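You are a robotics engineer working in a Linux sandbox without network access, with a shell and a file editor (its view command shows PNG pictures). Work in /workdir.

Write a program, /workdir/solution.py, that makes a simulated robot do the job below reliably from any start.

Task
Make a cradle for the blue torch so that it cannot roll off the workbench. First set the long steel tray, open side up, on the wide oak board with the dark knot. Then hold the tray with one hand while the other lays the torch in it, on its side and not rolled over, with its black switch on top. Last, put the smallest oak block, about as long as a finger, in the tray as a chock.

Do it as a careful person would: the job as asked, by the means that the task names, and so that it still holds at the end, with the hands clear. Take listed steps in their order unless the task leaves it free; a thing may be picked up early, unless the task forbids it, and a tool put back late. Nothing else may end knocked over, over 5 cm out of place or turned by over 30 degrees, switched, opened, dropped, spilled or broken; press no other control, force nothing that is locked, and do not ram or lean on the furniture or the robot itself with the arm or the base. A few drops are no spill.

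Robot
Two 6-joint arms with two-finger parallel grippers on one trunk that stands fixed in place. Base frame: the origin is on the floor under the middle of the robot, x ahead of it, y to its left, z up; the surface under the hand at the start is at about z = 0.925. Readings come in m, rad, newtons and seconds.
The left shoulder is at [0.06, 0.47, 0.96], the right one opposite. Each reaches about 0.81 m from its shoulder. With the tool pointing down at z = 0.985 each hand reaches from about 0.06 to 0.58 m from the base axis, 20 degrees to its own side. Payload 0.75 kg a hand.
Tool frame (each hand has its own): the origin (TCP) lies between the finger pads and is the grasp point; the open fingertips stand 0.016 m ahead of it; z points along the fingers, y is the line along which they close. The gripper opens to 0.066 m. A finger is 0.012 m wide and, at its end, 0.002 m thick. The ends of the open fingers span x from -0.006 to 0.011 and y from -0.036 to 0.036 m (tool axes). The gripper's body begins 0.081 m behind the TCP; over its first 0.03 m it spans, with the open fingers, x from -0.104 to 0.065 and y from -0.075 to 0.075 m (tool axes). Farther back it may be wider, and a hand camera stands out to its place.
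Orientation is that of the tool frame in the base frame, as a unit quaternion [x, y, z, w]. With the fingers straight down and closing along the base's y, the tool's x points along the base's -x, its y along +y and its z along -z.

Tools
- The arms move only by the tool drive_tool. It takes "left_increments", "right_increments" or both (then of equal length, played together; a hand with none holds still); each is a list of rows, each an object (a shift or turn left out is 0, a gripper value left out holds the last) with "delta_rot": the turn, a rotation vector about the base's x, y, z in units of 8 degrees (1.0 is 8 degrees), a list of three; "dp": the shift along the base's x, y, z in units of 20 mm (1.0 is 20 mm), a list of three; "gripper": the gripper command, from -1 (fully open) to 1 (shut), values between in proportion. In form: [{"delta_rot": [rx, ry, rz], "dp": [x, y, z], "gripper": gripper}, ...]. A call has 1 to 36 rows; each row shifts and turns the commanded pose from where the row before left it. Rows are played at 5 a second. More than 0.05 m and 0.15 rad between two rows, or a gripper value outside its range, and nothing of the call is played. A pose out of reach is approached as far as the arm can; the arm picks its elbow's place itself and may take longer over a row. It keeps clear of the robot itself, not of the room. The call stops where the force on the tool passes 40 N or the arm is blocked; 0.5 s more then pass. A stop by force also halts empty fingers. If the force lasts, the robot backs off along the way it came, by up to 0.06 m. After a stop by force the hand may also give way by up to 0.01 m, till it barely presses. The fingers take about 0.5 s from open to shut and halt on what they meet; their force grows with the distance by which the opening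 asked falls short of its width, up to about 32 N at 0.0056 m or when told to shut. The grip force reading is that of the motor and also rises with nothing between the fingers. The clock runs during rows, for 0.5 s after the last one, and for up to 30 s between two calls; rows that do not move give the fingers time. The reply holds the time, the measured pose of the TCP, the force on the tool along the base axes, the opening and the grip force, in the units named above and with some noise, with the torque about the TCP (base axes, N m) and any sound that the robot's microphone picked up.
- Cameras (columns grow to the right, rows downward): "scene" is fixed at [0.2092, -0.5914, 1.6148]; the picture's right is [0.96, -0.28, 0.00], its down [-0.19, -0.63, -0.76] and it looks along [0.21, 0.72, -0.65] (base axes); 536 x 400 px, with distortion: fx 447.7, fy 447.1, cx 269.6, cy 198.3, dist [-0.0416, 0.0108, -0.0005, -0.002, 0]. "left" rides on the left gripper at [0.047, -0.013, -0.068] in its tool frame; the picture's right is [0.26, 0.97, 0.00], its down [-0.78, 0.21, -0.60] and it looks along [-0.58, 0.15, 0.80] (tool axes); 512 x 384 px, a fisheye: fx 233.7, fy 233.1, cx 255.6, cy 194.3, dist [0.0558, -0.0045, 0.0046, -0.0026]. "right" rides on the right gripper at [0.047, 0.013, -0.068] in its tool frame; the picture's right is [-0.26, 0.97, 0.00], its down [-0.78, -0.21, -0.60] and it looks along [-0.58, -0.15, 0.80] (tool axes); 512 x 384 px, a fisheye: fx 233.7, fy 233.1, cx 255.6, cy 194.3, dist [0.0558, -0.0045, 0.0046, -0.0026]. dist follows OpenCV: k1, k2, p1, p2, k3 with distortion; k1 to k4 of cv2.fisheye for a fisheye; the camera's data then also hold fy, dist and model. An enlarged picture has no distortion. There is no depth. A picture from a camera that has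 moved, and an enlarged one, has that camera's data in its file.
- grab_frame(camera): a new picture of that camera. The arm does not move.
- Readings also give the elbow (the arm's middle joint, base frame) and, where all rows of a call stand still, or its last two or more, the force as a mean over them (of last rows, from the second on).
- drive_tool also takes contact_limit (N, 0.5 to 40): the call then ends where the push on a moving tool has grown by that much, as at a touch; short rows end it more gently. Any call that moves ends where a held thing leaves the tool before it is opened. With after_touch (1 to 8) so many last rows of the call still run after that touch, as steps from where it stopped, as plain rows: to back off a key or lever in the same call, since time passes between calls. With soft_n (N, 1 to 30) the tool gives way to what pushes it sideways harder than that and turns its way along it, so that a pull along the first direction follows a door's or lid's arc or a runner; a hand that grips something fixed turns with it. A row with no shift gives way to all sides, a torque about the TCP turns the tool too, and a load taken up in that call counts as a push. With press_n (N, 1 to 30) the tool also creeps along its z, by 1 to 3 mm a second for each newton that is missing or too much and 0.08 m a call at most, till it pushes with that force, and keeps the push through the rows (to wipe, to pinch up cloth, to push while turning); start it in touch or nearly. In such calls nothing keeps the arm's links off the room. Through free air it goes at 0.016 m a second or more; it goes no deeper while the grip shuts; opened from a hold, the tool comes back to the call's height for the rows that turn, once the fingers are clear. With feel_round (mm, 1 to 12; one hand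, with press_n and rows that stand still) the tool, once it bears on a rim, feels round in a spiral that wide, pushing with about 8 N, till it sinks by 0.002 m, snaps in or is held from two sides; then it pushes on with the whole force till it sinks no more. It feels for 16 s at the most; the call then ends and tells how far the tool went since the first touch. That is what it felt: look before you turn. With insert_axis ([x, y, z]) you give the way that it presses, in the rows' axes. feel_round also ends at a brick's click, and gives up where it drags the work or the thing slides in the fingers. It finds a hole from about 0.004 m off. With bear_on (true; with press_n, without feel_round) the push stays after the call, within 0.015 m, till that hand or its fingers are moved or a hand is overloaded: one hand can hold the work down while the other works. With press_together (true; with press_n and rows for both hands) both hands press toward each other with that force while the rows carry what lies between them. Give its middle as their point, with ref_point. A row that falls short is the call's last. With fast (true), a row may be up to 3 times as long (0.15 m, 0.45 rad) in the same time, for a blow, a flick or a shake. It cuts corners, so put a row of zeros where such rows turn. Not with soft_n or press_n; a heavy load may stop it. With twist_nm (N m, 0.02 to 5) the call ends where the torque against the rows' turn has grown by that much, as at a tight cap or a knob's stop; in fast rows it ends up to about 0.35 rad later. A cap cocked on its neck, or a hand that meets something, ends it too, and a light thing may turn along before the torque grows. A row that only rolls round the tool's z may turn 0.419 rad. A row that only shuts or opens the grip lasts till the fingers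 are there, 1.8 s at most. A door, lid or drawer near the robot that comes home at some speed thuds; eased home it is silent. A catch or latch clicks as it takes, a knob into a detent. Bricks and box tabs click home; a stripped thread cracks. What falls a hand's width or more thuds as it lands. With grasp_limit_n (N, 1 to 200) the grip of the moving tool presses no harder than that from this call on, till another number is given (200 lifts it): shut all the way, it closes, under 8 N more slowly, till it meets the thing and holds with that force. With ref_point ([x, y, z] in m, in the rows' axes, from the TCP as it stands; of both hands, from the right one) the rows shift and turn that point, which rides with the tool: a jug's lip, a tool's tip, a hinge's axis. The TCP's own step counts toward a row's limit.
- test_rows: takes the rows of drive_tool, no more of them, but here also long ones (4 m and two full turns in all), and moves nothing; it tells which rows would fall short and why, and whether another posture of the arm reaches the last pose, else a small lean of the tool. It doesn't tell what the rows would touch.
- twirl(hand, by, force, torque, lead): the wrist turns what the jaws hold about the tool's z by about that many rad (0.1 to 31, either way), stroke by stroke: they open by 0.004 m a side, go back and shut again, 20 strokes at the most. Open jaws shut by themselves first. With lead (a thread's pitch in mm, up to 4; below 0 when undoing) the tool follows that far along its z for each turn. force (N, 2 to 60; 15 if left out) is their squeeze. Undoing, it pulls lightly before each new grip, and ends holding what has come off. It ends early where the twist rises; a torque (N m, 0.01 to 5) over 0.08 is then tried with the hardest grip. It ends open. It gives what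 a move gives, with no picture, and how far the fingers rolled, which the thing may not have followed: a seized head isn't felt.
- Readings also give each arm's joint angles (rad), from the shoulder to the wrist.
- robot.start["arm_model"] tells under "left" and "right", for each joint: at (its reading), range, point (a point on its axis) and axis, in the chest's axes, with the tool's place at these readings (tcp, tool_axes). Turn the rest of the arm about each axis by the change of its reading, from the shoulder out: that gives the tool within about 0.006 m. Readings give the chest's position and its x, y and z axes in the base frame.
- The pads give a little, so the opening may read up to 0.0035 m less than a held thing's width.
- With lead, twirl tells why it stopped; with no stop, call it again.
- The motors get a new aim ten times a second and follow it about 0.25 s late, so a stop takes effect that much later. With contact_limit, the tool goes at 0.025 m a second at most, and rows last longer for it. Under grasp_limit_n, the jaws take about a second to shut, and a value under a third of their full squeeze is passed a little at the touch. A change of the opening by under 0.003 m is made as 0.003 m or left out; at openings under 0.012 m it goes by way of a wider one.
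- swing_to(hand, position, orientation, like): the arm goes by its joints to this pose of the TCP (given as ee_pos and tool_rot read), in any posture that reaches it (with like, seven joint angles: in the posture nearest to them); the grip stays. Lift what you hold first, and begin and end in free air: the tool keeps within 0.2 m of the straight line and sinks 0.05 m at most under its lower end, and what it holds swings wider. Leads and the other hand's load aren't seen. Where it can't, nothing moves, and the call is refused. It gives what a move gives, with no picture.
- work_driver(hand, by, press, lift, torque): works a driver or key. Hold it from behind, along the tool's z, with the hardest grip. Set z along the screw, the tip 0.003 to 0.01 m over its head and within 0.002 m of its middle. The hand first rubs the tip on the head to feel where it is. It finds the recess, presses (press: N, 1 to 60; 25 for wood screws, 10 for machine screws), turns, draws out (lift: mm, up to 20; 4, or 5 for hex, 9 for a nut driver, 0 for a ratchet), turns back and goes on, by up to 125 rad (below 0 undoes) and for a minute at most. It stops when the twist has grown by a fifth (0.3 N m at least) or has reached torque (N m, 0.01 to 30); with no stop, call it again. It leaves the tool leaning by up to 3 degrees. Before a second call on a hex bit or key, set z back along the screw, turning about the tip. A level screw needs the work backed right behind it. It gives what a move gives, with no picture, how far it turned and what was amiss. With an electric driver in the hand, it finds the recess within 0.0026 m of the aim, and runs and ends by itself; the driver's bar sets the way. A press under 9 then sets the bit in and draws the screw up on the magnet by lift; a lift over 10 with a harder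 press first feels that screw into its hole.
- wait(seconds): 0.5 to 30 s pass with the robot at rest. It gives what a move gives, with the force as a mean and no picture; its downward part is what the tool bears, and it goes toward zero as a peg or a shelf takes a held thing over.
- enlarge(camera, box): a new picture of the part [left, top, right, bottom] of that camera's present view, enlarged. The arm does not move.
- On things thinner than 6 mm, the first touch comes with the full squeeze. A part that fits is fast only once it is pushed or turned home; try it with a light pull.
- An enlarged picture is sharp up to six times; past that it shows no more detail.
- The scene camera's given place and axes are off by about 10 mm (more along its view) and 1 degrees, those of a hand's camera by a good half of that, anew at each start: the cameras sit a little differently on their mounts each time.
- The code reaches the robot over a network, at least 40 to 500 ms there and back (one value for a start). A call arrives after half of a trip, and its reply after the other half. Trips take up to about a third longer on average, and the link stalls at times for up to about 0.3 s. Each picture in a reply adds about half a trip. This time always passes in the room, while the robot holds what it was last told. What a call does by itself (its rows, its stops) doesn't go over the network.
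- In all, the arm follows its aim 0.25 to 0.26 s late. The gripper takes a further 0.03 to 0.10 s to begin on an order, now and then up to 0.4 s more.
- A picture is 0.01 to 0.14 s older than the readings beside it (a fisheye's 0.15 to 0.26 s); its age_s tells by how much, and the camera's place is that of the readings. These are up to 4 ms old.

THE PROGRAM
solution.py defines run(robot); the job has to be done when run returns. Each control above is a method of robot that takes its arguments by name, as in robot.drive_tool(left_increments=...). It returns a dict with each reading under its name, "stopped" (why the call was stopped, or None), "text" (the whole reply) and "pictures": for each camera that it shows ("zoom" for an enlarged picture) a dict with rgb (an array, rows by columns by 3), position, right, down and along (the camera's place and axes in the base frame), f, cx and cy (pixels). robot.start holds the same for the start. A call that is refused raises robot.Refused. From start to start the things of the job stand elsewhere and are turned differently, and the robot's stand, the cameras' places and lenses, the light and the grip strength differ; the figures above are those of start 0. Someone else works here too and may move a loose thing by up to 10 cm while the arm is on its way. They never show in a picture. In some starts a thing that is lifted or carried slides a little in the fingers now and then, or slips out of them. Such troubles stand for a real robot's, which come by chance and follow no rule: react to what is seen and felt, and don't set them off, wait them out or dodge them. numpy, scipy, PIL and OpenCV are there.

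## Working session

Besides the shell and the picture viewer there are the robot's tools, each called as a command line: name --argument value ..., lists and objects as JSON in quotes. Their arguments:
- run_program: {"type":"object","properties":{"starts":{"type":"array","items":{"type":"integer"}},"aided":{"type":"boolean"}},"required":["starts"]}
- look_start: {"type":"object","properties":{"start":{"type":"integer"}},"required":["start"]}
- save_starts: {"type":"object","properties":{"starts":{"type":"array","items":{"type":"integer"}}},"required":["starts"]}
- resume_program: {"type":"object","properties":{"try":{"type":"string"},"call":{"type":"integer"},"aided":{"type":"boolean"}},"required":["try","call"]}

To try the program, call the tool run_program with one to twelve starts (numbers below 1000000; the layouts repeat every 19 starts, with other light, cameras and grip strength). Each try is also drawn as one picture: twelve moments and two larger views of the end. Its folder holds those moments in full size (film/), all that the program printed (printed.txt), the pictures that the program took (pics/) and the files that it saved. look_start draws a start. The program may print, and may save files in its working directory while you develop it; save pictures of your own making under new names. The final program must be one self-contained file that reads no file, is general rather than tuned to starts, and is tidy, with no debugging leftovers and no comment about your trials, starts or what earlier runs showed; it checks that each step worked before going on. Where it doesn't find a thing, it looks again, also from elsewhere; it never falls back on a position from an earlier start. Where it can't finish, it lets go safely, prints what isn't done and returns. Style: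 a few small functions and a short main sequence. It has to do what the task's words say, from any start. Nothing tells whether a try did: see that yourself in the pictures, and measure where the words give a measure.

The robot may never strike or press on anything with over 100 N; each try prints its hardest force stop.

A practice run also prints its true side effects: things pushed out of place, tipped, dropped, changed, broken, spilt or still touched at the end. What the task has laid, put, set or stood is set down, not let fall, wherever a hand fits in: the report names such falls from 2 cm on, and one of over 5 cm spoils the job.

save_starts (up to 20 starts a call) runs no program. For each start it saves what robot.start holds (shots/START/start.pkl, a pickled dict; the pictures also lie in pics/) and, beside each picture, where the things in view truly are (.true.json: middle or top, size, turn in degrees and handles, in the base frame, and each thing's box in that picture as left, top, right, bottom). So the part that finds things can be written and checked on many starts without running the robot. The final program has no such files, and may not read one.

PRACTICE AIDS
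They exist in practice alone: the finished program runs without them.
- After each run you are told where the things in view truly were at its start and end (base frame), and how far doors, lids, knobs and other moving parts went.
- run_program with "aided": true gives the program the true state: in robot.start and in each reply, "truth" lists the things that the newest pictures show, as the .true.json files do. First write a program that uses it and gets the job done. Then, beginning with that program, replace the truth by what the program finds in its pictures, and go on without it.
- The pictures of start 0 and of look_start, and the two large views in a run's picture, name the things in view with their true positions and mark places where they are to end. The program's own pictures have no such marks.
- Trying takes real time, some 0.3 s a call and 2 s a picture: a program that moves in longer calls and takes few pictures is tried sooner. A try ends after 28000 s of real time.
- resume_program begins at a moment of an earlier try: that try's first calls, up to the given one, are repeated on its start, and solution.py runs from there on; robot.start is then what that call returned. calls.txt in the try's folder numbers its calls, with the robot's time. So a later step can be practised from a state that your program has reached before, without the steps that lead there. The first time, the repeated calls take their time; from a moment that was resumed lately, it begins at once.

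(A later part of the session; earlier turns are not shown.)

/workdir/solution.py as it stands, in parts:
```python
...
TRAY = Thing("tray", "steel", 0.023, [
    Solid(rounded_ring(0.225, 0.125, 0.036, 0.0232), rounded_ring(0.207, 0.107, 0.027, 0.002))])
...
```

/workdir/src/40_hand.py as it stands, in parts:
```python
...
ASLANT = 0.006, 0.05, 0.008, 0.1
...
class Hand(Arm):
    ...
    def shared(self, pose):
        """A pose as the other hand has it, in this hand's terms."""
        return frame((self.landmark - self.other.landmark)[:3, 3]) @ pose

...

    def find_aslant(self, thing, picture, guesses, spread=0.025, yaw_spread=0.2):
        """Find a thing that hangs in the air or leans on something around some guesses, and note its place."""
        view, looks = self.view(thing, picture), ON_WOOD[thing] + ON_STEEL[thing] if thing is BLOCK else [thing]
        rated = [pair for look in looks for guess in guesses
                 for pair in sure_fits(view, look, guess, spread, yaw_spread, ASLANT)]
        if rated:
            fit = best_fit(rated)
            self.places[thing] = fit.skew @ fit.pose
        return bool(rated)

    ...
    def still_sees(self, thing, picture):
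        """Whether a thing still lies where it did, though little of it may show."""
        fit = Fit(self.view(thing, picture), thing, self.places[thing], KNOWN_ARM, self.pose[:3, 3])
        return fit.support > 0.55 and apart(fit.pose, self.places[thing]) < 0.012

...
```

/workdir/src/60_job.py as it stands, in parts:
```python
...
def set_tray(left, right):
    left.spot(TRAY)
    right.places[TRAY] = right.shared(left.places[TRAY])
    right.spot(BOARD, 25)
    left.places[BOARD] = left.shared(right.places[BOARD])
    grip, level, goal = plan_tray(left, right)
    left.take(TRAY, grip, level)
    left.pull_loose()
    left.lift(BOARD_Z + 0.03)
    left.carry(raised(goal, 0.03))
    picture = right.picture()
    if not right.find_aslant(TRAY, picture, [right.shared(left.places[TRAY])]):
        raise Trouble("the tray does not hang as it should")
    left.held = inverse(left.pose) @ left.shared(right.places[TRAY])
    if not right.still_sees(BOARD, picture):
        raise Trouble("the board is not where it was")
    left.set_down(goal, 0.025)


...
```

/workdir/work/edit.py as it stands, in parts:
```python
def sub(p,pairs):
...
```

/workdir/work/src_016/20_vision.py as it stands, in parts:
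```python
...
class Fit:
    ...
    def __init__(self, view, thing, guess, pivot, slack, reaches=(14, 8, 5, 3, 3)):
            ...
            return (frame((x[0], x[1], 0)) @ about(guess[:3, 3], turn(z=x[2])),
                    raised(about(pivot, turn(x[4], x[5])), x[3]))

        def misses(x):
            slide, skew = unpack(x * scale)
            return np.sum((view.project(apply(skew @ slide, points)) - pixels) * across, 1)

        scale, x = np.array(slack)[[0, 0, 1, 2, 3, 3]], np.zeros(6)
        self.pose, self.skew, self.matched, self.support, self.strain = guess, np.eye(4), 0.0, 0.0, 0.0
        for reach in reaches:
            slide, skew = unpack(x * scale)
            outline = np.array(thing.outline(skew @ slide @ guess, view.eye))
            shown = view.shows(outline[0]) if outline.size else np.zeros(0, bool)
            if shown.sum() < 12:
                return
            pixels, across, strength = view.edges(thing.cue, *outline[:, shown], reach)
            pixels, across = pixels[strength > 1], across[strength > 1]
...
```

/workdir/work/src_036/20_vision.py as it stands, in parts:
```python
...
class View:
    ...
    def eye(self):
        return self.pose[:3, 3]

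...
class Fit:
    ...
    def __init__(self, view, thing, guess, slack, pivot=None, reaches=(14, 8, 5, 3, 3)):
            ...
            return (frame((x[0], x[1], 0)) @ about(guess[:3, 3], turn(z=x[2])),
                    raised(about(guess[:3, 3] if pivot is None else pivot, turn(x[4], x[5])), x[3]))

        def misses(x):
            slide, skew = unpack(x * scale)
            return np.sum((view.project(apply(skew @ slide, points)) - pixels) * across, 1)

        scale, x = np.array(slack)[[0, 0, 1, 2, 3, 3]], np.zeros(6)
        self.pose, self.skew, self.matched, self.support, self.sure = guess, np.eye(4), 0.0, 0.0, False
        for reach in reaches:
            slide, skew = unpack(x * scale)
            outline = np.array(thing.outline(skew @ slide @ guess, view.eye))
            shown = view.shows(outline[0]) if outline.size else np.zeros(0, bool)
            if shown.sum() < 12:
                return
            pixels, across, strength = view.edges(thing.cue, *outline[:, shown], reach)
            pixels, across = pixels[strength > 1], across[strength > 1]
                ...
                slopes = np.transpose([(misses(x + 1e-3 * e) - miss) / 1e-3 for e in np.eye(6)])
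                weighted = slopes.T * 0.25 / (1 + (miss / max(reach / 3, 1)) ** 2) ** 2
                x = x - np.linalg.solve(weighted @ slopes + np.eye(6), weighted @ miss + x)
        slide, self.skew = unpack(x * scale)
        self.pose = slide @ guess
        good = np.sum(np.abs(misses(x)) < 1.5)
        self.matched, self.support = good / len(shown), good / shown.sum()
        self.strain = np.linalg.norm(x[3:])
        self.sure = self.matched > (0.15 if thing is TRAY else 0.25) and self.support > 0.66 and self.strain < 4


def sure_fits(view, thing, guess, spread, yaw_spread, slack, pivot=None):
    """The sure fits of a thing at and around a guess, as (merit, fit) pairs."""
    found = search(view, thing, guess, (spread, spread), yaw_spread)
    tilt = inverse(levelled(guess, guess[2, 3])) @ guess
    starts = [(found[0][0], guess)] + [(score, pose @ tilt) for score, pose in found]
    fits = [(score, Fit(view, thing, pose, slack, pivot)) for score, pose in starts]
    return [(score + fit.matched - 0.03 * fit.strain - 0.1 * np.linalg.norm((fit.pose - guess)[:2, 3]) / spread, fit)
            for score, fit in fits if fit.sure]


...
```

```bash
cd /workdir; ls -t work | head -30; ls runs | tail -30
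```

```text
s.png
meas2.py
meas.py
s_ends.png
final_040.py
core.py
drop.py
lags.py
trace.py
src_036
s1.png
ends.py
final_036.py
offs.py
t_air.py
p1.py
t_tray.py
cal
slips.py
e_lift.py
e_lift2.py
t_wall.py
t_cal2.py
t_cal.py
near.npy
t_near.py
t_plan.py
ev.py
edit.py
src_016
037_start26
037_start30
037_start31
037_start34
038_start23
038_start24
038_start27
038_start28
038_start31
038_start32
038_start33
038_start50
039_start24
039_start28
039_start32
039_start35
039_start36
039_start37
040_start112
040_start113
040_start114
040_start115
040_start116
040_start117
040_start118
040_start119
040_start120
040_start121
040_start122
040_start123
```

```bash
cd /workdir && cat work/meas2.py; echo ------; cat work/t_air.py; echo ------; cat work/edit.py; echo ------; cat work/build.py; echo -----; cat work/ends.py; ls runs/040_start113; cat runs/040_start113/printed.txt
```

```text
import json,sys,glob
from core import *
np.set_printoptions(precision=3,suppress=True)
def pic(f):
    d=json.load(open(f+'.json')); d['rgb']=cv2.imread(f+'.png')[...,::-1].copy(); return d
ims=[]
for run,n,b in [('113',36,(.478,.049)),('113',79,(.478,.049)),('117',39,(.485,.065)),('117',81,(.485,.065))]:
    p=pic(f'/workdir/runs/040_start{run}/pics/{n:03d}_right'); v=View(p); fs=[]
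    dark=cv2.dilate((p['rgb'].max(2)<55).astype(np.uint8),np.ones((5,5))).astype(np.float32); s0=v.shows
    v.shows=lambda P,s0=s0,v=v,dark=dark:s0(P)&(sample(dark,v.project(P).reshape(-1,1,2) if P.ndim==2 else v.project(P)).reshape(P.shape[:-1])<.5)
    for z in (.97,.99,1.01):
        for tx in (-.25,0,.25):
            for ty in (-.25,0,.25):
                for sc,g in search(v,TRAY,flat(*b,z,40*DEG),(.04,.04),.2,1):
                    fs.append(Fit(v,TRAY,g@frame(rotation=turn(tx,ty)),(.01,.05,.015,.2)))
    f=max(fs,key=lambda f:f.matched); q=f.skew@f.pose
    print(run,n,q[:3,3],'yaw %.0f roll %.0f pitch %.0f'%(yaw_of(q)/DEG,np.arcsin(q[2,1])/DEG,-np.arcsin(q[2,0])/DEG),round(f.matched,2),round(f.support,2))
    im=p['rgb'][...,::-1].copy()
    for u in v.project(TRAY.outline(q,v.eye)[0]): cv2.circle(im,tuple(np.rint(u).astype(int)),1,(0,255,0),-1)
    ims.append(im[20:300,130:430])
ims.append(cv2.imread('/workdir/runs/040_start117/pics/168_right.png')[0:280,60:400])
cv2.imwrite('s.png',np.hstack(ims))
------
"""replay in-hand fits: new shift against the truth's (offset from last flat find removed)"""
from ev import *
import glob,re,os,sys
from multiprocessing import Pool
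def one(d):
    run=os.path.basename(d); log,E=load(run); tr=open(d+'/trace.txt').read().split('\n'); seen=set(); out=[]
    for e in E:
        if e['thing'] in('torch','block') and e['pivot'] is None and e['spread']<.03 and e['n'] not in seen and log[e['pic']-1][2].get('right_finger_force',0)>10:
            seen.add(e['n']); v=view_of(log,e); r=log[e['pic']-1][2]; th=THINGS[e['thing']]; g=e['guess']
            z=Rotation.from_quat(r['right_tool_rot']).as_matrix()[:,2]
            looks=ON_WOOD[th]+ON_STEEL[th] if th is BLOCK else [th]
            rated=[p for look in looks for gg in (g,frame(.012*z)@g) for p in sure_fits(v,look,gg,.015,.2,ASLANT)]
            old=[x for x in E if x['n']==e['n'] and x['thing']==e['thing'] and x['fit'] is not None]
            o=(max(old,key=lambda x:x['merit'])['fit']-g)[:3,3]*1000 if old else None
            f=best_fit(rated) if rated else None; s=f and ((f.skew@f.pose)-g)[:3,3]*1000
            if f is None or o is None or np.linalg.norm(s)>5 or np.linalg.norm(o)>5:
                l=[l for l in tr if l.startswith(f"[{e['n']}] r aslant")][0]
                out.append(f"{run} {e['n']} {e['thing']} old {o} new {s} {f and round(f.matched,2)} g {g[:3,3]*1000} T({l.split('T(')[1]}")
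    return out,len(seen)
if __name__=='__main__':
    n=0
    for o,k in Pool(4).map(one,sorted(sum([glob.glob(f'/workdir/runs/{a}_*') for a in sys.argv[1:]],[]))):
        n+=k
        for l in o: print(l)
    print(n)
------
def sub(p,pairs):
    p='/workdir/'+p; s=open(p).read()
    for a,b in pairs:
        if isinstance(a,tuple):
            i=s.index(a[0]); j=s.index(a[1],i) if a[1] else len(s); s=s[:i]+b+s[j:]
        else:
            assert s.count(a)==1,(p,a,s.count(a)); s=s.replace(a,b)
    open(p,'w').write(s)
------
import glob,sys
parts=sorted(glob.glob('/workdir/src/*.py'))
src=''.join(open(p).read() for p in parts).rstrip()+'\n'
open('/workdir/work/core.py','w').write(src)
if len(sys.argv)>1:
    extra=''.join('\n\n'+open(a).read() for a in sys.argv[1:] if a!='final')
    open('/workdir/solution.py','w').write(src+extra)
-----
"""sheet of the last right-hand picture of each try"""
import glob,sys,cv2,numpy as np
ims=[]
for d in sorted(glob.glob(f'/workdir/runs/{sys.argv[1]}_*')):
    f=sorted(glob.glob(d+'/pics/*_right.png'))[-1]; im=cv2.imread(f)[40:300,110:430]
    im=cv2.resize(im,None,fx=1.25,fy=1.25,interpolation=cv2.INTER_CUBIC); cv2.putText(im,d.split('start')[1],(4,18),0,.6,(0,0,255),2); ims.append(im)
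while len(ims)%4: ims.append(0*ims[0])
cv2.imwrite('/workdir/work/s.png',np.vstack([np.hstack(ims[i:i+4]) for i in range(0,len(ims),4)]))
calls.txt
film
film.png
pics
printed.txt
solution.py
Trying again: the tray does not hang as it should.
```

```bash
cd /workdir && cp -r src work/src_040 && cat > work/p2.py <<'EOF'
from edit import sub
sub('src/20_vision.py', [
 ("self.pose, self.skew, self.matched, self.support, self.sure = guess, np.eye(4), 0.0, 0.0, False",
  "self.pose, self.skew, self.matched, self.support, self.strain = guess, np.eye(4), 0.0, 0.0, 0.0"),
 ("        self.sure = self.matched > (0.15 if thing is TRAY else 0.25) and self.support > 0.66 and self.strain < 4\n", ""),
 ("def sure_fits(view, thing, guess, spread, yaw_spread, slack, pivot=None):",
  "SURE, LIKELY = 0.66, 0.55    # the support of a fit: the share of the visible outline that lies on edges\n\n\n"
  "def sure_fits(view, thing, guess, spread, yaw_spread, slack, pivot=None, support=SURE):"),
 ("""    return [(score + fit.matched""", """    matched = 0.15 if thing is TRAY else 0.25
    return [(score + fit.matched"""),
 ("for score, fit in fits if fit.sure]", "for score, fit in fits if fit.matched > matched and fit.support > support and fit.strain < 4]"),
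])
sub('src/40_hand.py', [
 ("def find_aslant(self, thing, picture, guesses, spread=0.025, yaw_spread=0.2):",
  "def find_aslant(self, thing, picture, guesses, spread=0.025, yaw_spread=0.2, support=SURE):"),
 ("sure_fits(view, look, guess, spread, yaw_spread, ASLANT)]", "sure_fits(view, look, guess, spread, yaw_spread, ASLANT, support=support)]"),
 ("fit.support > 0.55 and", "fit.support > LIKELY and"),
])
sub('src/60_job.py', [
 ("[right.shared(left.places[TRAY])]):", "[right.shared(left.places[TRAY])], support=LIKELY):"),
])
EOF
cd work && python3 p2.py && cd .. && python3 work/build.py final && diff work/final_040.py solution.py; awk 'length>120' solution.py; python3 -c "import solution"; python3 -m pyflakes solution.py 2>/dev/null
```

```text
324c324
<         self.pose, self.skew, self.matched, self.support, self.sure = guess, np.eye(4), 0.0, 0.0, False
---
>         self.pose, self.skew, self.matched, self.support, self.strain = guess, np.eye(4), 0.0, 0.0, 0.0
344d343
<         self.sure = self.matched > (0.15 if thing is TRAY else 0.25) and self.support > 0.66 and self.strain < 4
347c346,349
< def sure_fits(view, thing, guess, spread, yaw_spread, slack, pivot=None):
---
> SURE, LIKELY = 0.66, 0.55    # the support of a fit: the share of the visible outline that lies on edges
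> 
> 
> def sure_fits(view, thing, guess, spread, yaw_spread, slack, pivot=None, support=SURE):
352a355
>     matched = 0.15 if thing is TRAY else 0.25
354c357
<             for score, fit in fits if fit.sure]
---
>             for score, fit in fits if fit.matched > matched and fit.support > support and fit.strain < 4]
678c681
<     def find_aslant(self, thing, picture, guesses, spread=0.025, yaw_spread=0.2):
---
>     def find_aslant(self, thing, picture, guesses, spread=0.025, yaw_spread=0.2, support=SURE):
682c685
<                  for pair in sure_fits(view, look, guess, spread, yaw_spread, ASLANT)]
---
>                  for pair in sure_fits(view, look, guess, spread, yaw_spread, ASLANT, support=support)]
699c702
<         return fit.support > 0.55 and apart(fit.pose, self.places[thing]) < 0.012
---
>         return fit.support > LIKELY and apart(fit.pose, self.places[thing]) < 0.012
1017c1020
<     if not right.find_aslant(TRAY, picture, [right.shared(left.places[TRAY])]):
---
>     if not right.find_aslant(TRAY, picture, [right.shared(left.places[TRAY])], support=LIKELY):
```

run_program --starts '[113,117]' --aided false

```text
start 113: the program ran to its end; ended at 244 s after 143 calls; force stops 0; side effects: none; picture: runs/041_start113/film.png
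truly, at the start (base frame, m): magnetic parts tray middle [0.521, 0.248, 0.937], turned -90.0 degrees; thick oak sample middle [0.478, 0.049, 0.944], turned -103.0 degrees; torch middle [0.421, -0.226, 0.947], turned 3.0 degrees; magnet tray top [0.521, 0.248, 0.929], turned -90.0 degrees; oak scrap middle [0.594, -0.112, 0.935], turned 114.0 degrees; box of wood screws middle [0.465, 0.576, 0.951], turned -90.0 degrees; long oak offcut middle [0.593, 0.733, 0.944], turned -104.0 degrees; orbital sander middle [0.586, 0.491, 0.995], turned 50.0 degrees
truly, at the end (base frame, m): magnetic parts tray middle [0.477, 0.047, 0.975], turned -50.0 degrees; thick oak sample middle [0.478, 0.049, 0.944], turned -103.0 degrees; torch middle [0.49, 0.03, 0.989], turned 42.0 degrees; magnet tray top [0.477, 0.047, 0.967], turned -50.0 degrees; oak scrap middle [0.43, 0.042, 0.977], turned -140.0 degrees; orbital sander middle [0.586, 0.491, 0.995], turned 50.0 degrees; box of wood screws middle [0.465, 0.576, 0.951], turned -90.0 degrees

start 117: the program ran to its end; ended at 196 s after 108 calls; force stops 0; side effects: none; picture: runs/041_start117/film.png
truly, at the start (base frame, m): magnetic parts tray middle [0.521, 0.248, 0.937], turned -90.0 degrees; thick oak sample middle [0.485, 0.065, 0.944], turned 90.0 degrees; torch middle [0.378, -0.247, 0.947], turned 25.0 degrees; magnet tray top [0.521, 0.248, 0.929], turned -90.0 degrees; oak scrap middle [0.469, -0.101, 0.935], turned 61.0 degrees; box of wood screws middle [0.465, 0.576, 0.951], turned -90.0 degrees; long oak offcut middle [0.593, 0.733, 0.944], turned -104.0 degrees; orbital sander middle [0.586, 0.491, 0.995], turned 50.0 degrees
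truly, at the end (base frame, m): magnetic parts tray middle [0.484, 0.062, 0.975], turned -50.0 degrees; thick oak sample middle [0.485, 0.065, 0.944], turned 90.0 degrees; torch middle [0.48, 0.036, 0.989], turned 43.0 degrees; magnet tray top [0.484, 0.062, 0.967], turned -50.0 degrees; oak scrap middle [0.43, 0.055, 0.977], turned 40.0 degrees; orbital sander middle [0.586, 0.491, 0.995], turned 50.0 degrees; box of wood screws middle [0.465, 0.576, 0.951], turned -90.0 degrees
```

```bash
cd /workdir && for d in runs/041_*; do echo $d; cat $d/printed.txt; cmp $d/solution.py solution.py; done; cp solution.py work/final_041.py
```

```text
runs/041_start113
runs/041_start117
```

run_program --starts '[124,125,126,127,128,129,130,131,132,133,134,135]' --aided false

```text
start 124: the program ran to its end; ended at 251 s after 123 calls; force stops 0; side effects: none; picture: runs/042_start124/film.png
truly, at the start (base frame, m): magnetic parts tray middle [0.521, 0.248, 0.937], turned -90.0 degrees; thick oak sample middle [0.506, 0.058, 0.944], turned -15.0 degrees; torch middle [0.363, -0.261, 0.947], turned 45.0 degrees; magnet tray top [0.521, 0.248, 0.929], turned -90.0 degrees; oak scrap middle [0.593, -0.268, 0.935], turned 138.0 degrees; orbital sander middle [0.586, 0.491, 0.995], turned 50.0 degrees
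truly, at the end (base frame, m): magnetic parts tray middle [0.505, 0.042, 0.975], turned -39.0 degrees; thick oak sample middle [0.506, 0.058, 0.944], turned -15.0 degrees; torch middle [0.522, 0.022, 0.989], turned 50.0 degrees; magnet tray top [0.505, 0.042, 0.967], turned -39.0 degrees; oak scrap middle [0.457, 0.019, 0.977], turned -129.0 degrees; orbital sander middle [0.586, 0.491, 0.995], turned 50.0 degrees; box of wood screws middle [0.465, 0.576, 0.951], turned -90.0 degrees
Trying again: the right hand missed the block.

start 125: the program ran to its end; ended at 370 s after 197 calls; force stops 0; side effects: none; picture: runs/042_start125/film.png
truly, at the start (base frame, m): magnetic parts tray middle [0.521, 0.148, 0.937], turned -90.0 degrees; thick oak sample middle [0.496, -0.039, 0.944], turned 114.0 degrees; torch middle [0.421, -0.333, 0.947], turned 16.0 degrees; magnet tray top [0.521, 0.148, 0.929], turned -90.0 degrees; oak scrap middle [0.684, -0.283, 0.935], turned 77.0 degrees; long oak offcut middle [0.592, 0.633, 0.944], turned -104.0 degrees; orbital sander middle [0.586, 0.391, 0.995], turned 50.0 degrees
truly, at the end (base frame, m): magnetic parts tray middle [0.479, -0.03, 0.975], turned -40.0 degrees; thick oak sample middle [0.496, -0.039, 0.944], turned 114.0 degrees; torch middle [0.495, -0.048, 0.989], turned 54.0 degrees; magnet tray top [0.479, -0.03, 0.967], turned -40.0 degrees; oak scrap middle [0.435, -0.051, 0.977], turned 51.0 degrees; box of wood screws middle [0.465, 0.476, 0.951], turned -90.0 degrees; orbital sander middle [0.586, 0.391, 0.995], turned 50.0 degrees
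Trying again: the torch slipped out of the fingers.

start 126: the program ran to its end; ended at 211 s after 118 calls; force stops 0; side effects: none; picture: runs/042_start126/film.png
truly, at the start (base frame, m): magnetic parts tray middle [0.521, 0.148, 0.937], turned -90.0 degrees; thick oak sample middle [0.524, -0.069, 0.944], turned -5.0 degrees; torch middle [0.346, -0.213, 0.947], turned 25.0 degrees; magnet tray top [0.521, 0.148, 0.929], turned -90.0 degrees; oak scrap middle [0.513, -0.299, 0.935], turned 46.0 degrees; box of wood screws middle [0.465, 0.476, 0.951], turned -90.0 degrees; long oak offcut middle [0.593, 0.633, 0.944], turned -104.0 degrees; orbital sander middle [0.586, 0.391, 0.995], turned 50.0 degrees
truly, at the end (base frame, m): magnetic parts tray middle [0.505, -0.032, 0.975], turned -80.0 degrees; thick oak sample middle [0.524, -0.069, 0.944], turned -5.0 degrees; torch middle [0.496, -0.053, 0.989], turned 12.0 degrees; magnet tray top [0.505, -0.032, 0.967], turned -80.0 degrees; oak scrap middle [0.459, -0.014, 0.977], turned 9.0 degrees; box of wood screws middle [0.465, 0.476, 0.951], turned -90.0 degrees; orbital sander middle [0.586, 0.391, 0.995], turned 50.0 degrees

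start 127: the program ran to its end; ended at 218 s after 112 calls; force stops 0; side effects: none; picture: runs/042_start127/film.png
truly, at the start (base frame, m): magnetic parts tray middle [0.521, 0.248, 0.937], turned -90.0 degrees; thick oak sample middle [0.484, 0.047, 0.944], turned 131.0 degrees; torch middle [0.38, -0.159, 0.947], turned 20.0 degrees; magnet tray top [0.521, 0.248, 0.929], turned -90.0 degrees; oak scrap middle [0.623, -0.277, 0.935], turned -125.0 degrees; box of wood screws middle [0.465, 0.576, 0.951], turned -90.0 degrees; long oak offcut middle [0.592, 0.733, 0.944], turned -104.0 degrees; orbital sander middle [0.586, 0.491, 0.995], turned 50.0 degrees
truly, at the end (base frame, m): magnetic parts tray middle [0.484, 0.044, 0.975], turned -50.0 degrees; thick oak sample middle [0.484, 0.047, 0.944], turned 131.0 degrees; torch middle [0.493, 0.026, 0.989], turned 43.0 degrees; magnet tray top [0.484, 0.044, 0.967], turned -50.0 degrees; oak scrap middle [0.434, 0.039, 0.977], turned -139.0 degrees; orbital sander middle [0.586, 0.491, 0.995], turned 50.0 degrees; box of wood screws middle [0.465, 0.576, 0.951], turned -90.0 degrees

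start 128: the program ran to its end; ended at 295 s after 162 calls; force stops 0; side effects: none; picture: runs/042_start128/film.png
truly, at the start (base frame, m): magnetic parts tray middle [0.521, 0.248, 0.937], turned -90.0 degrees; thick oak sample middle [0.457, 0.048, 0.944], turned -106.0 degrees; torch middle [0.407, -0.169, 0.947], turned 46.0 degrees; magnet tray top [0.521, 0.248, 0.929], turned -90.0 degrees; oak scrap middle [0.636, -0.215, 0.935], turned 107.0 degrees; box of wood screws middle [0.465, 0.576, 0.951], turned -90.0 degrees; long oak offcut middle [0.592, 0.733, 0.944], turned -104.0 degrees; orbital sander middle [0.586, 0.491, 0.995], turned 50.0 degrees
truly, at the end (base frame, m): magnetic parts tray middle [0.457, 0.044, 0.975], turned -51.0 degrees; thick oak sample middle [0.457, 0.048, 0.944], turned -106.0 degrees; torch middle [0.468, 0.026, 0.989], turned 41.0 degrees; magnet tray top [0.457, 0.044, 0.967], turned -51.0 degrees; oak scrap middle [0.407, 0.035, 0.977], turned -140.0 degrees; orbital sander middle [0.586, 0.491, 0.995], turned 50.0 degrees; box of wood screws middle [0.465, 0.576, 0.951], turned -90.0 degrees
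Trying again: the torch is not where it was.

start 129: the program ran to its end; ended at 233 s after 129 calls; force stops 0; side effects: none; picture: runs/042_start129/film.png
truly, at the start (base frame, m): magnetic parts tray middle [0.521, 0.148, 0.937], turned -90.0 degrees; thick oak sample middle [0.47, -0.051, 0.944], turned 80.0 degrees; torch middle [0.463, -0.306, 0.947], turned 76.0 degrees; magnet tray top [0.521, 0.148, 0.929], turned -90.0 degrees; oak scrap middle [0.669, -0.192, 0.935], turned -37.0 degrees; orbital sander middle [0.586, 0.391, 0.995], turned 50.0 degrees
truly, at the end (base frame, m): magnetic parts tray middle [0.461, -0.043, 0.975], turned -50.0 degrees; thick oak sample middle [0.47, -0.051, 0.944], turned 80.0 degrees; torch middle [0.47, -0.061, 0.989], turned 43.0 degrees; magnet tray top [0.461, -0.043, 0.967], turned -50.0 degrees; oak scrap middle [0.411, -0.051, 0.977], turned 40.0 degrees; orbital sander middle [0.586, 0.391, 0.995], turned 50.0 degrees

start 130: the program ran to its end; ended at 211 s after 111 calls; force stops 0; side effects: none; picture: runs/042_start130/film.png
truly, at the start (base frame, m): magnetic parts tray middle [0.521, 0.148, 0.937], turned -90.0 degrees; thick oak sample middle [0.453, -0.041, 0.944], turned 104.0 degrees; torch middle [0.39, -0.272, 0.947], turned 23.0 degrees; magnet tray top [0.521, 0.148, 0.929], turned -90.0 degrees; oak scrap middle [0.615, -0.243, 0.935], turned 17.0 degrees; orbital sander middle [0.586, 0.391, 0.995], turned 50.0 degrees
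truly, at the end (base frame, m): magnetic parts tray middle [0.451, -0.036, 0.975], turned -50.0 degrees; thick oak sample middle [0.453, -0.041, 0.944], turned 104.0 degrees; torch middle [0.465, -0.055, 0.989], turned 42.0 degrees; magnet tray top [0.451, -0.036, 0.967], turned -50.0 degrees; oak scrap middle [0.408, -0.042, 0.977], turned 39.0 degrees; box of wood screws middle [0.465, 0.476, 0.951], turned -90.0 degrees; orbital sander middle [0.586, 0.391, 0.995], turned 50.0 degrees

start 131: the program ran to its end; ended at 227 s after 119 calls; force stops 0; side effects: none; picture: runs/042_start131/film.png
truly, at the start (base frame, m): magnetic parts tray middle [0.521, 0.298, 0.937], turned -90.0 degrees; thick oak sample middle [0.53, 0.096, 0.944], turned -90.0 degrees; torch middle [0.408, -0.088, 0.947], turned 141.0 degrees; magnet tray top [0.521, 0.298, 0.929], turned -90.0 degrees; oak scrap middle [0.571, -0.167, 0.935], turned -134.0 degrees; box of wood screws middle [0.465, 0.626, 0.951], turned -90.0 degrees; orbital sander middle [0.586, 0.541, 0.995], turned 50.0 degrees; long oak offcut middle [0.593, 0.783, 0.944], turned -104.0 degrees
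truly, at the end (base frame, m): magnetic parts tray middle [0.513, 0.085, 0.975], turned -60.0 degrees; thick oak sample middle [0.53, 0.096, 0.944], turned -90.0 degrees; torch middle [0.512, 0.06, 0.989], turned 33.0 degrees; magnet tray top [0.513, 0.085, 0.967], turned -60.0 degrees; oak scrap middle [0.459, 0.083, 0.977], turned -149.0 degrees; orbital sander middle [0.586, 0.541, 0.995], turned 50.0 degrees; box of wood screws middle [0.465, 0.626, 0.951], turned -90.0 degrees

start 132: the program ran to its end; ended at 286 s after 137 calls; force stops 0; side effects: none; picture: runs/042_start132/film.png
truly, at the start (base frame, m): magnetic parts tray middle [0.521, 0.248, 0.937], turned -90.0 degrees; thick oak sample middle [0.478, 0.049, 0.944], turned -102.0 degrees; torch middle [0.421, -0.226, 0.947], turned 3.0 degrees; magnet tray top [0.521, 0.248, 0.929], turned -90.0 degrees; oak scrap middle [0.594, -0.112, 0.935], turned 114.0 degrees; orbital sander middle [0.586, 0.491, 0.995], turned 50.0 degrees
truly, at the end (base frame, m): magnetic parts tray middle [0.474, 0.047, 0.975], turned -50.0 degrees; thick oak sample middle [0.478, 0.049, 0.944], turned -103.0 degrees; torch middle [0.487, 0.032, 0.989], turned 42.0 degrees; magnet tray top [0.474, 0.047, 0.967], turned -50.0 degrees; oak scrap middle [0.427, 0.042, 0.977], turned -140.0 degrees; orbital sander middle [0.586, 0.491, 0.995], turned 50.0 degrees; box of wood screws middle [0.465, 0.576, 0.951], turned -90.0 degrees

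start 133: the program ran to its end; ended at 222 s after 112 calls; force stops 0; side effects: none; picture: runs/042_start133/film.png
truly, at the start (base frame, m): magnetic parts tray middle [0.521, 0.148, 0.937], turned -90.0 degrees; thick oak sample middle [0.477, -0.034, 0.944], turned -94.0 degrees; torch middle [0.374, -0.212, 0.947], turned -150.0 degrees; magnet tray top [0.521, 0.148, 0.929], turned -90.0 degrees; oak scrap middle [0.556, -0.22, 0.935], turned -77.0 degrees; box of wood screws middle [0.465, 0.476, 0.951], turned -90.0 degrees; long oak offcut middle [0.593, 0.633, 0.944], turned -104.0 degrees; orbital sander middle [0.586, 0.391, 0.995], turned 50.0 degrees
truly, at the end (base frame, m): magnetic parts tray middle [0.464, -0.03, 0.975], turned -41.0 degrees; thick oak sample middle [0.477, -0.034, 0.944], turned -94.0 degrees; torch middle [0.479, -0.051, 0.989], turned 52.0 degrees; magnet tray top [0.464, -0.03, 0.967], turned -41.0 degrees; oak scrap middle [0.418, -0.049, 0.977], turned -131.0 degrees; box of wood screws middle [0.465, 0.476, 0.951], turned -90.0 degrees; orbital sander middle [0.586, 0.391, 0.995], turned 50.0 degrees

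start 134: the program ran to its end; ended at 560 s after 316 calls; force stops 0; side effects: none; picture: runs/042_start134/film.png
truly, at the start (base frame, m): magnetic parts tray middle [0.571, 0.298, 0.937], turned -90.0 degrees; thick oak sample middle [0.51, 0.068, 0.944], turned 94.0 degrees; torch middle [0.436, -0.185, 0.947], turned 120.0 degrees; magnet tray top [0.571, 0.298, 0.929], turned -90.0 degrees; oak scrap middle [0.606, -0.176, 0.935], turned 106.0 degrees; box of wood screws middle [0.515, 0.626, 0.951], turned -90.0 degrees; orbital sander middle [0.636, 0.541, 0.995], turned 50.0 degrees
truly, at the end (base frame, m): magnetic parts tray middle [0.494, 0.063, 0.975], turned -50.0 degrees; thick oak sample middle [0.51, 0.068, 0.944], turned 94.0 degrees; torch middle [0.507, 0.045, 0.989], turned 41.0 degrees; magnet tray top [0.494, 0.063, 0.967], turned -50.0 degrees; oak scrap middle [0.444, 0.053, 0.977], turned -139.0 degrees; orbital sander middle [0.636, 0.541, 0.995], turned 50.0 degrees
Trying again: the torch is not where it was.
Trying again: the torch slipped out of the fingers.

start 135: the program ran to its end; ended at 253 s after 143 calls; force stops 0; side effects: none; picture: runs/042_start135/film.png
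truly, at the start (base frame, m): magnetic parts tray middle [0.521, 0.148, 0.937], turned -90.0 degrees; thick oak sample middle [0.419, -0.037, 0.944], turned 3.0 degrees; torch middle [0.365, -0.317, 0.947], turned -20.0 degrees; magnet tray top [0.521, 0.148, 0.929], turned -90.0 degrees; oak scrap middle [0.584, -0.166, 0.935], turned -144.0 degrees; box of wood screws middle [0.465, 0.476, 0.951], turned -90.0 degrees; long oak offcut middle [0.592, 0.633, 0.944], turned -104.0 degrees; orbital sander middle [0.586, 0.391, 0.995], turned 50.0 degrees
truly, at the end (base frame, m): magnetic parts tray middle [0.42, -0.027, 0.975], turned -38.0 degrees; thick oak sample middle [0.419, -0.037, 0.944], turned 3.0 degrees; torch middle [0.435, -0.045, 0.989], turned 52.0 degrees; magnet tray top [0.42, -0.027, 0.967], turned -38.0 degrees; oak scrap middle [0.375, -0.046, 0.977], turned -128.0 degrees; box of wood screws middle [0.465, 0.476, 0.951], turned -90.0 degrees; orbital sander middle [0.586, 0.391, 0.995], turned 50.0 degrees
Trying again: the right hand missed the block.
```

```bash
cd /workdir && python3 work/ends.py 042 && for d in runs/042_*; do echo "$d: $(cat $d/printed.txt | tr '\n' ' ')"; cmp $d/solution.py solution.py; done
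```

```text
runs/042_start124: Trying again: the right hand missed the block. 
runs/042_start125: Trying again: the torch slipped out of the fingers. 
runs/042_start126: 
runs/042_start127: 
runs/042_start128: Trying again: the torch is not where it was. 
runs/042_start129: 
runs/042_start130: 
runs/042_start131: 
runs/042_start132: 
runs/042_start133: 
runs/042_start134: Trying again: the torch is not where it was. Trying again: the torch slipped out of the fingers. 
runs/042_start135: Trying again: the right hand missed the block. 
```

View /workdir/work/s.png

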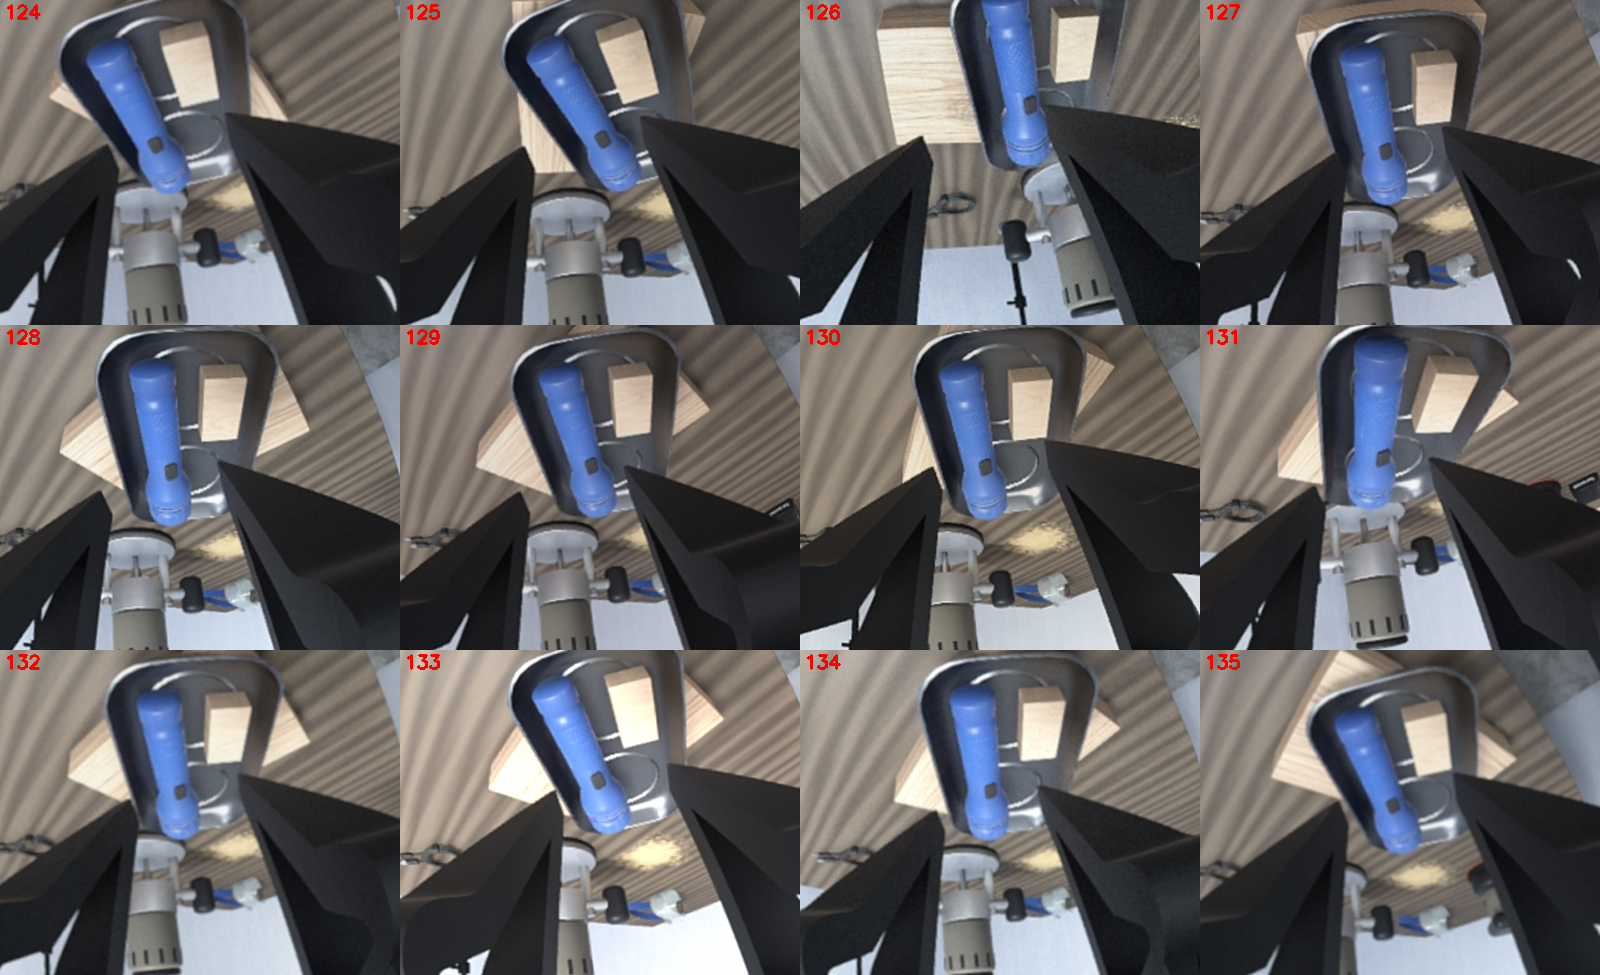

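```bash
cd /workdir && cat work/seq.py; for s in 124 135; do echo == $s; wc -l runs/042_start$s/calls.txt; ls runs/042_start$s/pics | grep png | tr '\n' ' '; echo; done; sed -n 70,105p runs/042_start124/calls.txt | cut -c1-200
```

```text
"""seq.py run a b: commanded against read position for drive calls a..b"""
from ev import *
log,E=load(sys.argv[1]); a,b=int(sys.argv[2]),int(sys.argv[3])
rd=lambda r,s:frame(r[s+'_ee_pos'],Rotation.from_quat(r[s+'_tool_rot']).as_matrix())
aim={s:rd(log[0][2],s) for s in('left','right')}; last=dict(aim)
for i,(n,k,r) in enumerate(log):
    if n!='drive_tool':
        if a<=i<=b: print(i,n,k)
        continue
    s='left' if 'left_increments' in k else 'right'; old=aim[s].copy(); g=None
    for row in k[s+'_increments']:
        aim[s]=frame(aim[s][:3,3]+np.array(row.get('dp',[0,0,0]))*.02,turn(*np.array(row.get('delta_rot',[0,0,0]))*8*DEG)@aim[s][:3,:3]); g=row.get('gripper',g)
    now=rd(r,s)
    if a<=i<=b: print(i,s[0],f"t{r['clock']:.1f} rows {len(k[s+'_increments'])} cmd {(aim[s]-old)[:3,3]*1000} went {(now-last[s])[:3,3]*1000} aim-read {gap(aim[s],now)} F {np.array(r[s+'_ft_force'])} z {now[2,3]:.3f} op {r[s+'_opening']:.4f}",'' if g is None else f'g{g:.2f}',r['stopped'] or '',[l for l in r['text'].split('\n') if 'out of reach' in l or 'sound' in l or 'heard' in l] or '')
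    last[s]=now
    if r['stopped'] or 'out of reach' in r['text']: aim[s]=now
== 124
123 runs/042_start124/calls.txt
000_left.png 000_right.png 000_scene.png 002_left.png 004_left.png 005_left.png 008_left.png 011_right.png 012_right.png 013_right.png 016_left.png 017_right.png 021_left.png 023_left.png 035_right.png 044_right.png 047_right.png 052_right.png 054_right.png 064_left.png 067_left.png 080_right.png 096_right.png 099_right.png 102_right.png 105_right.png 120_right.png 123_right.png 126_right.png 128_right.png 139_right.png 149_right.png 
== 135
143 runs/042_start135/calls.txt
000_left.png 000_right.png 000_scene.png 003_left.png 004_left.png 006_left.png 009_left.png 012_right.png 013_right.png 014_right.png 018_left.png 019_right.png 023_left.png 025_left.png 037_right.png 055_right.png 057_right.png 061_right.png 063_right.png 073_left.png 075_left.png 090_right.png 111_right.png 113_right.png 117_right.png 119_right.png 134_right.png 137_right.png 140_right.png 143_right.png 154_right.png 168_right.png 
70 133.2 s drive_tool
71 134.7 s drive_tool
72 138.8 s drive_tool
73 140.3 s drive_tool
74 142.6 s drive_tool
75 142.8 s grab_frame
76 150.4 s drive_tool
77 150.6 s grab_frame
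78 155.7 s drive_tool
79 157.2 s drive_tool
80 157.4 s grab_frame
81 160.2 s drive_tool
82 160.4 s grab_frame
83 162.9 s drive_tool
84 164.4 s drive_tool
85 165.8 s drive_tool
86 167.4 s drive_tool
87 169.0 s drive_tool
88 172.3 s drive_tool
89 173.8 s drive_tool
90 178.1 s drive_tool
91 179.8 s drive_tool
92 181.1 s drive_tool
93 182.4 s drive_tool
94 186.5 s drive_tool
95 186.7 s grab_frame
96 195.1 s drive_tool
97 195.3 s grab_frame
98 200.6 s drive_tool
99 201.9 s drive_tool
100 202.1 s grab_frame
101 204.9 s drive_tool
102 205.1 s grab_frame
103 207.8 s drive_tool
104 209.3 s drive_tool
105 210.6 s drive_tool
```

```bash
cd /workdir && python3 - <<'EOF'
import cv2,numpy as np
rows=[]
for s,ns in (('124',(99,102,105,120)),('135',(113,117,119,134))):
    r=[]
    for n in ns:
        im=cv2.imread(f'runs/042_start{s}/pics/{n:03d}_right.png')[20:340,56:456].copy()
        cv2.putText(im,f'{s}:{n}',(4,18),0,.6,(0,0,255),2); r.append(im)
    rows.append(np.hstack(r))
cv2.imwrite('work/s1.png',np.vstack(rows))
EOF
```

```text
(no output)
```

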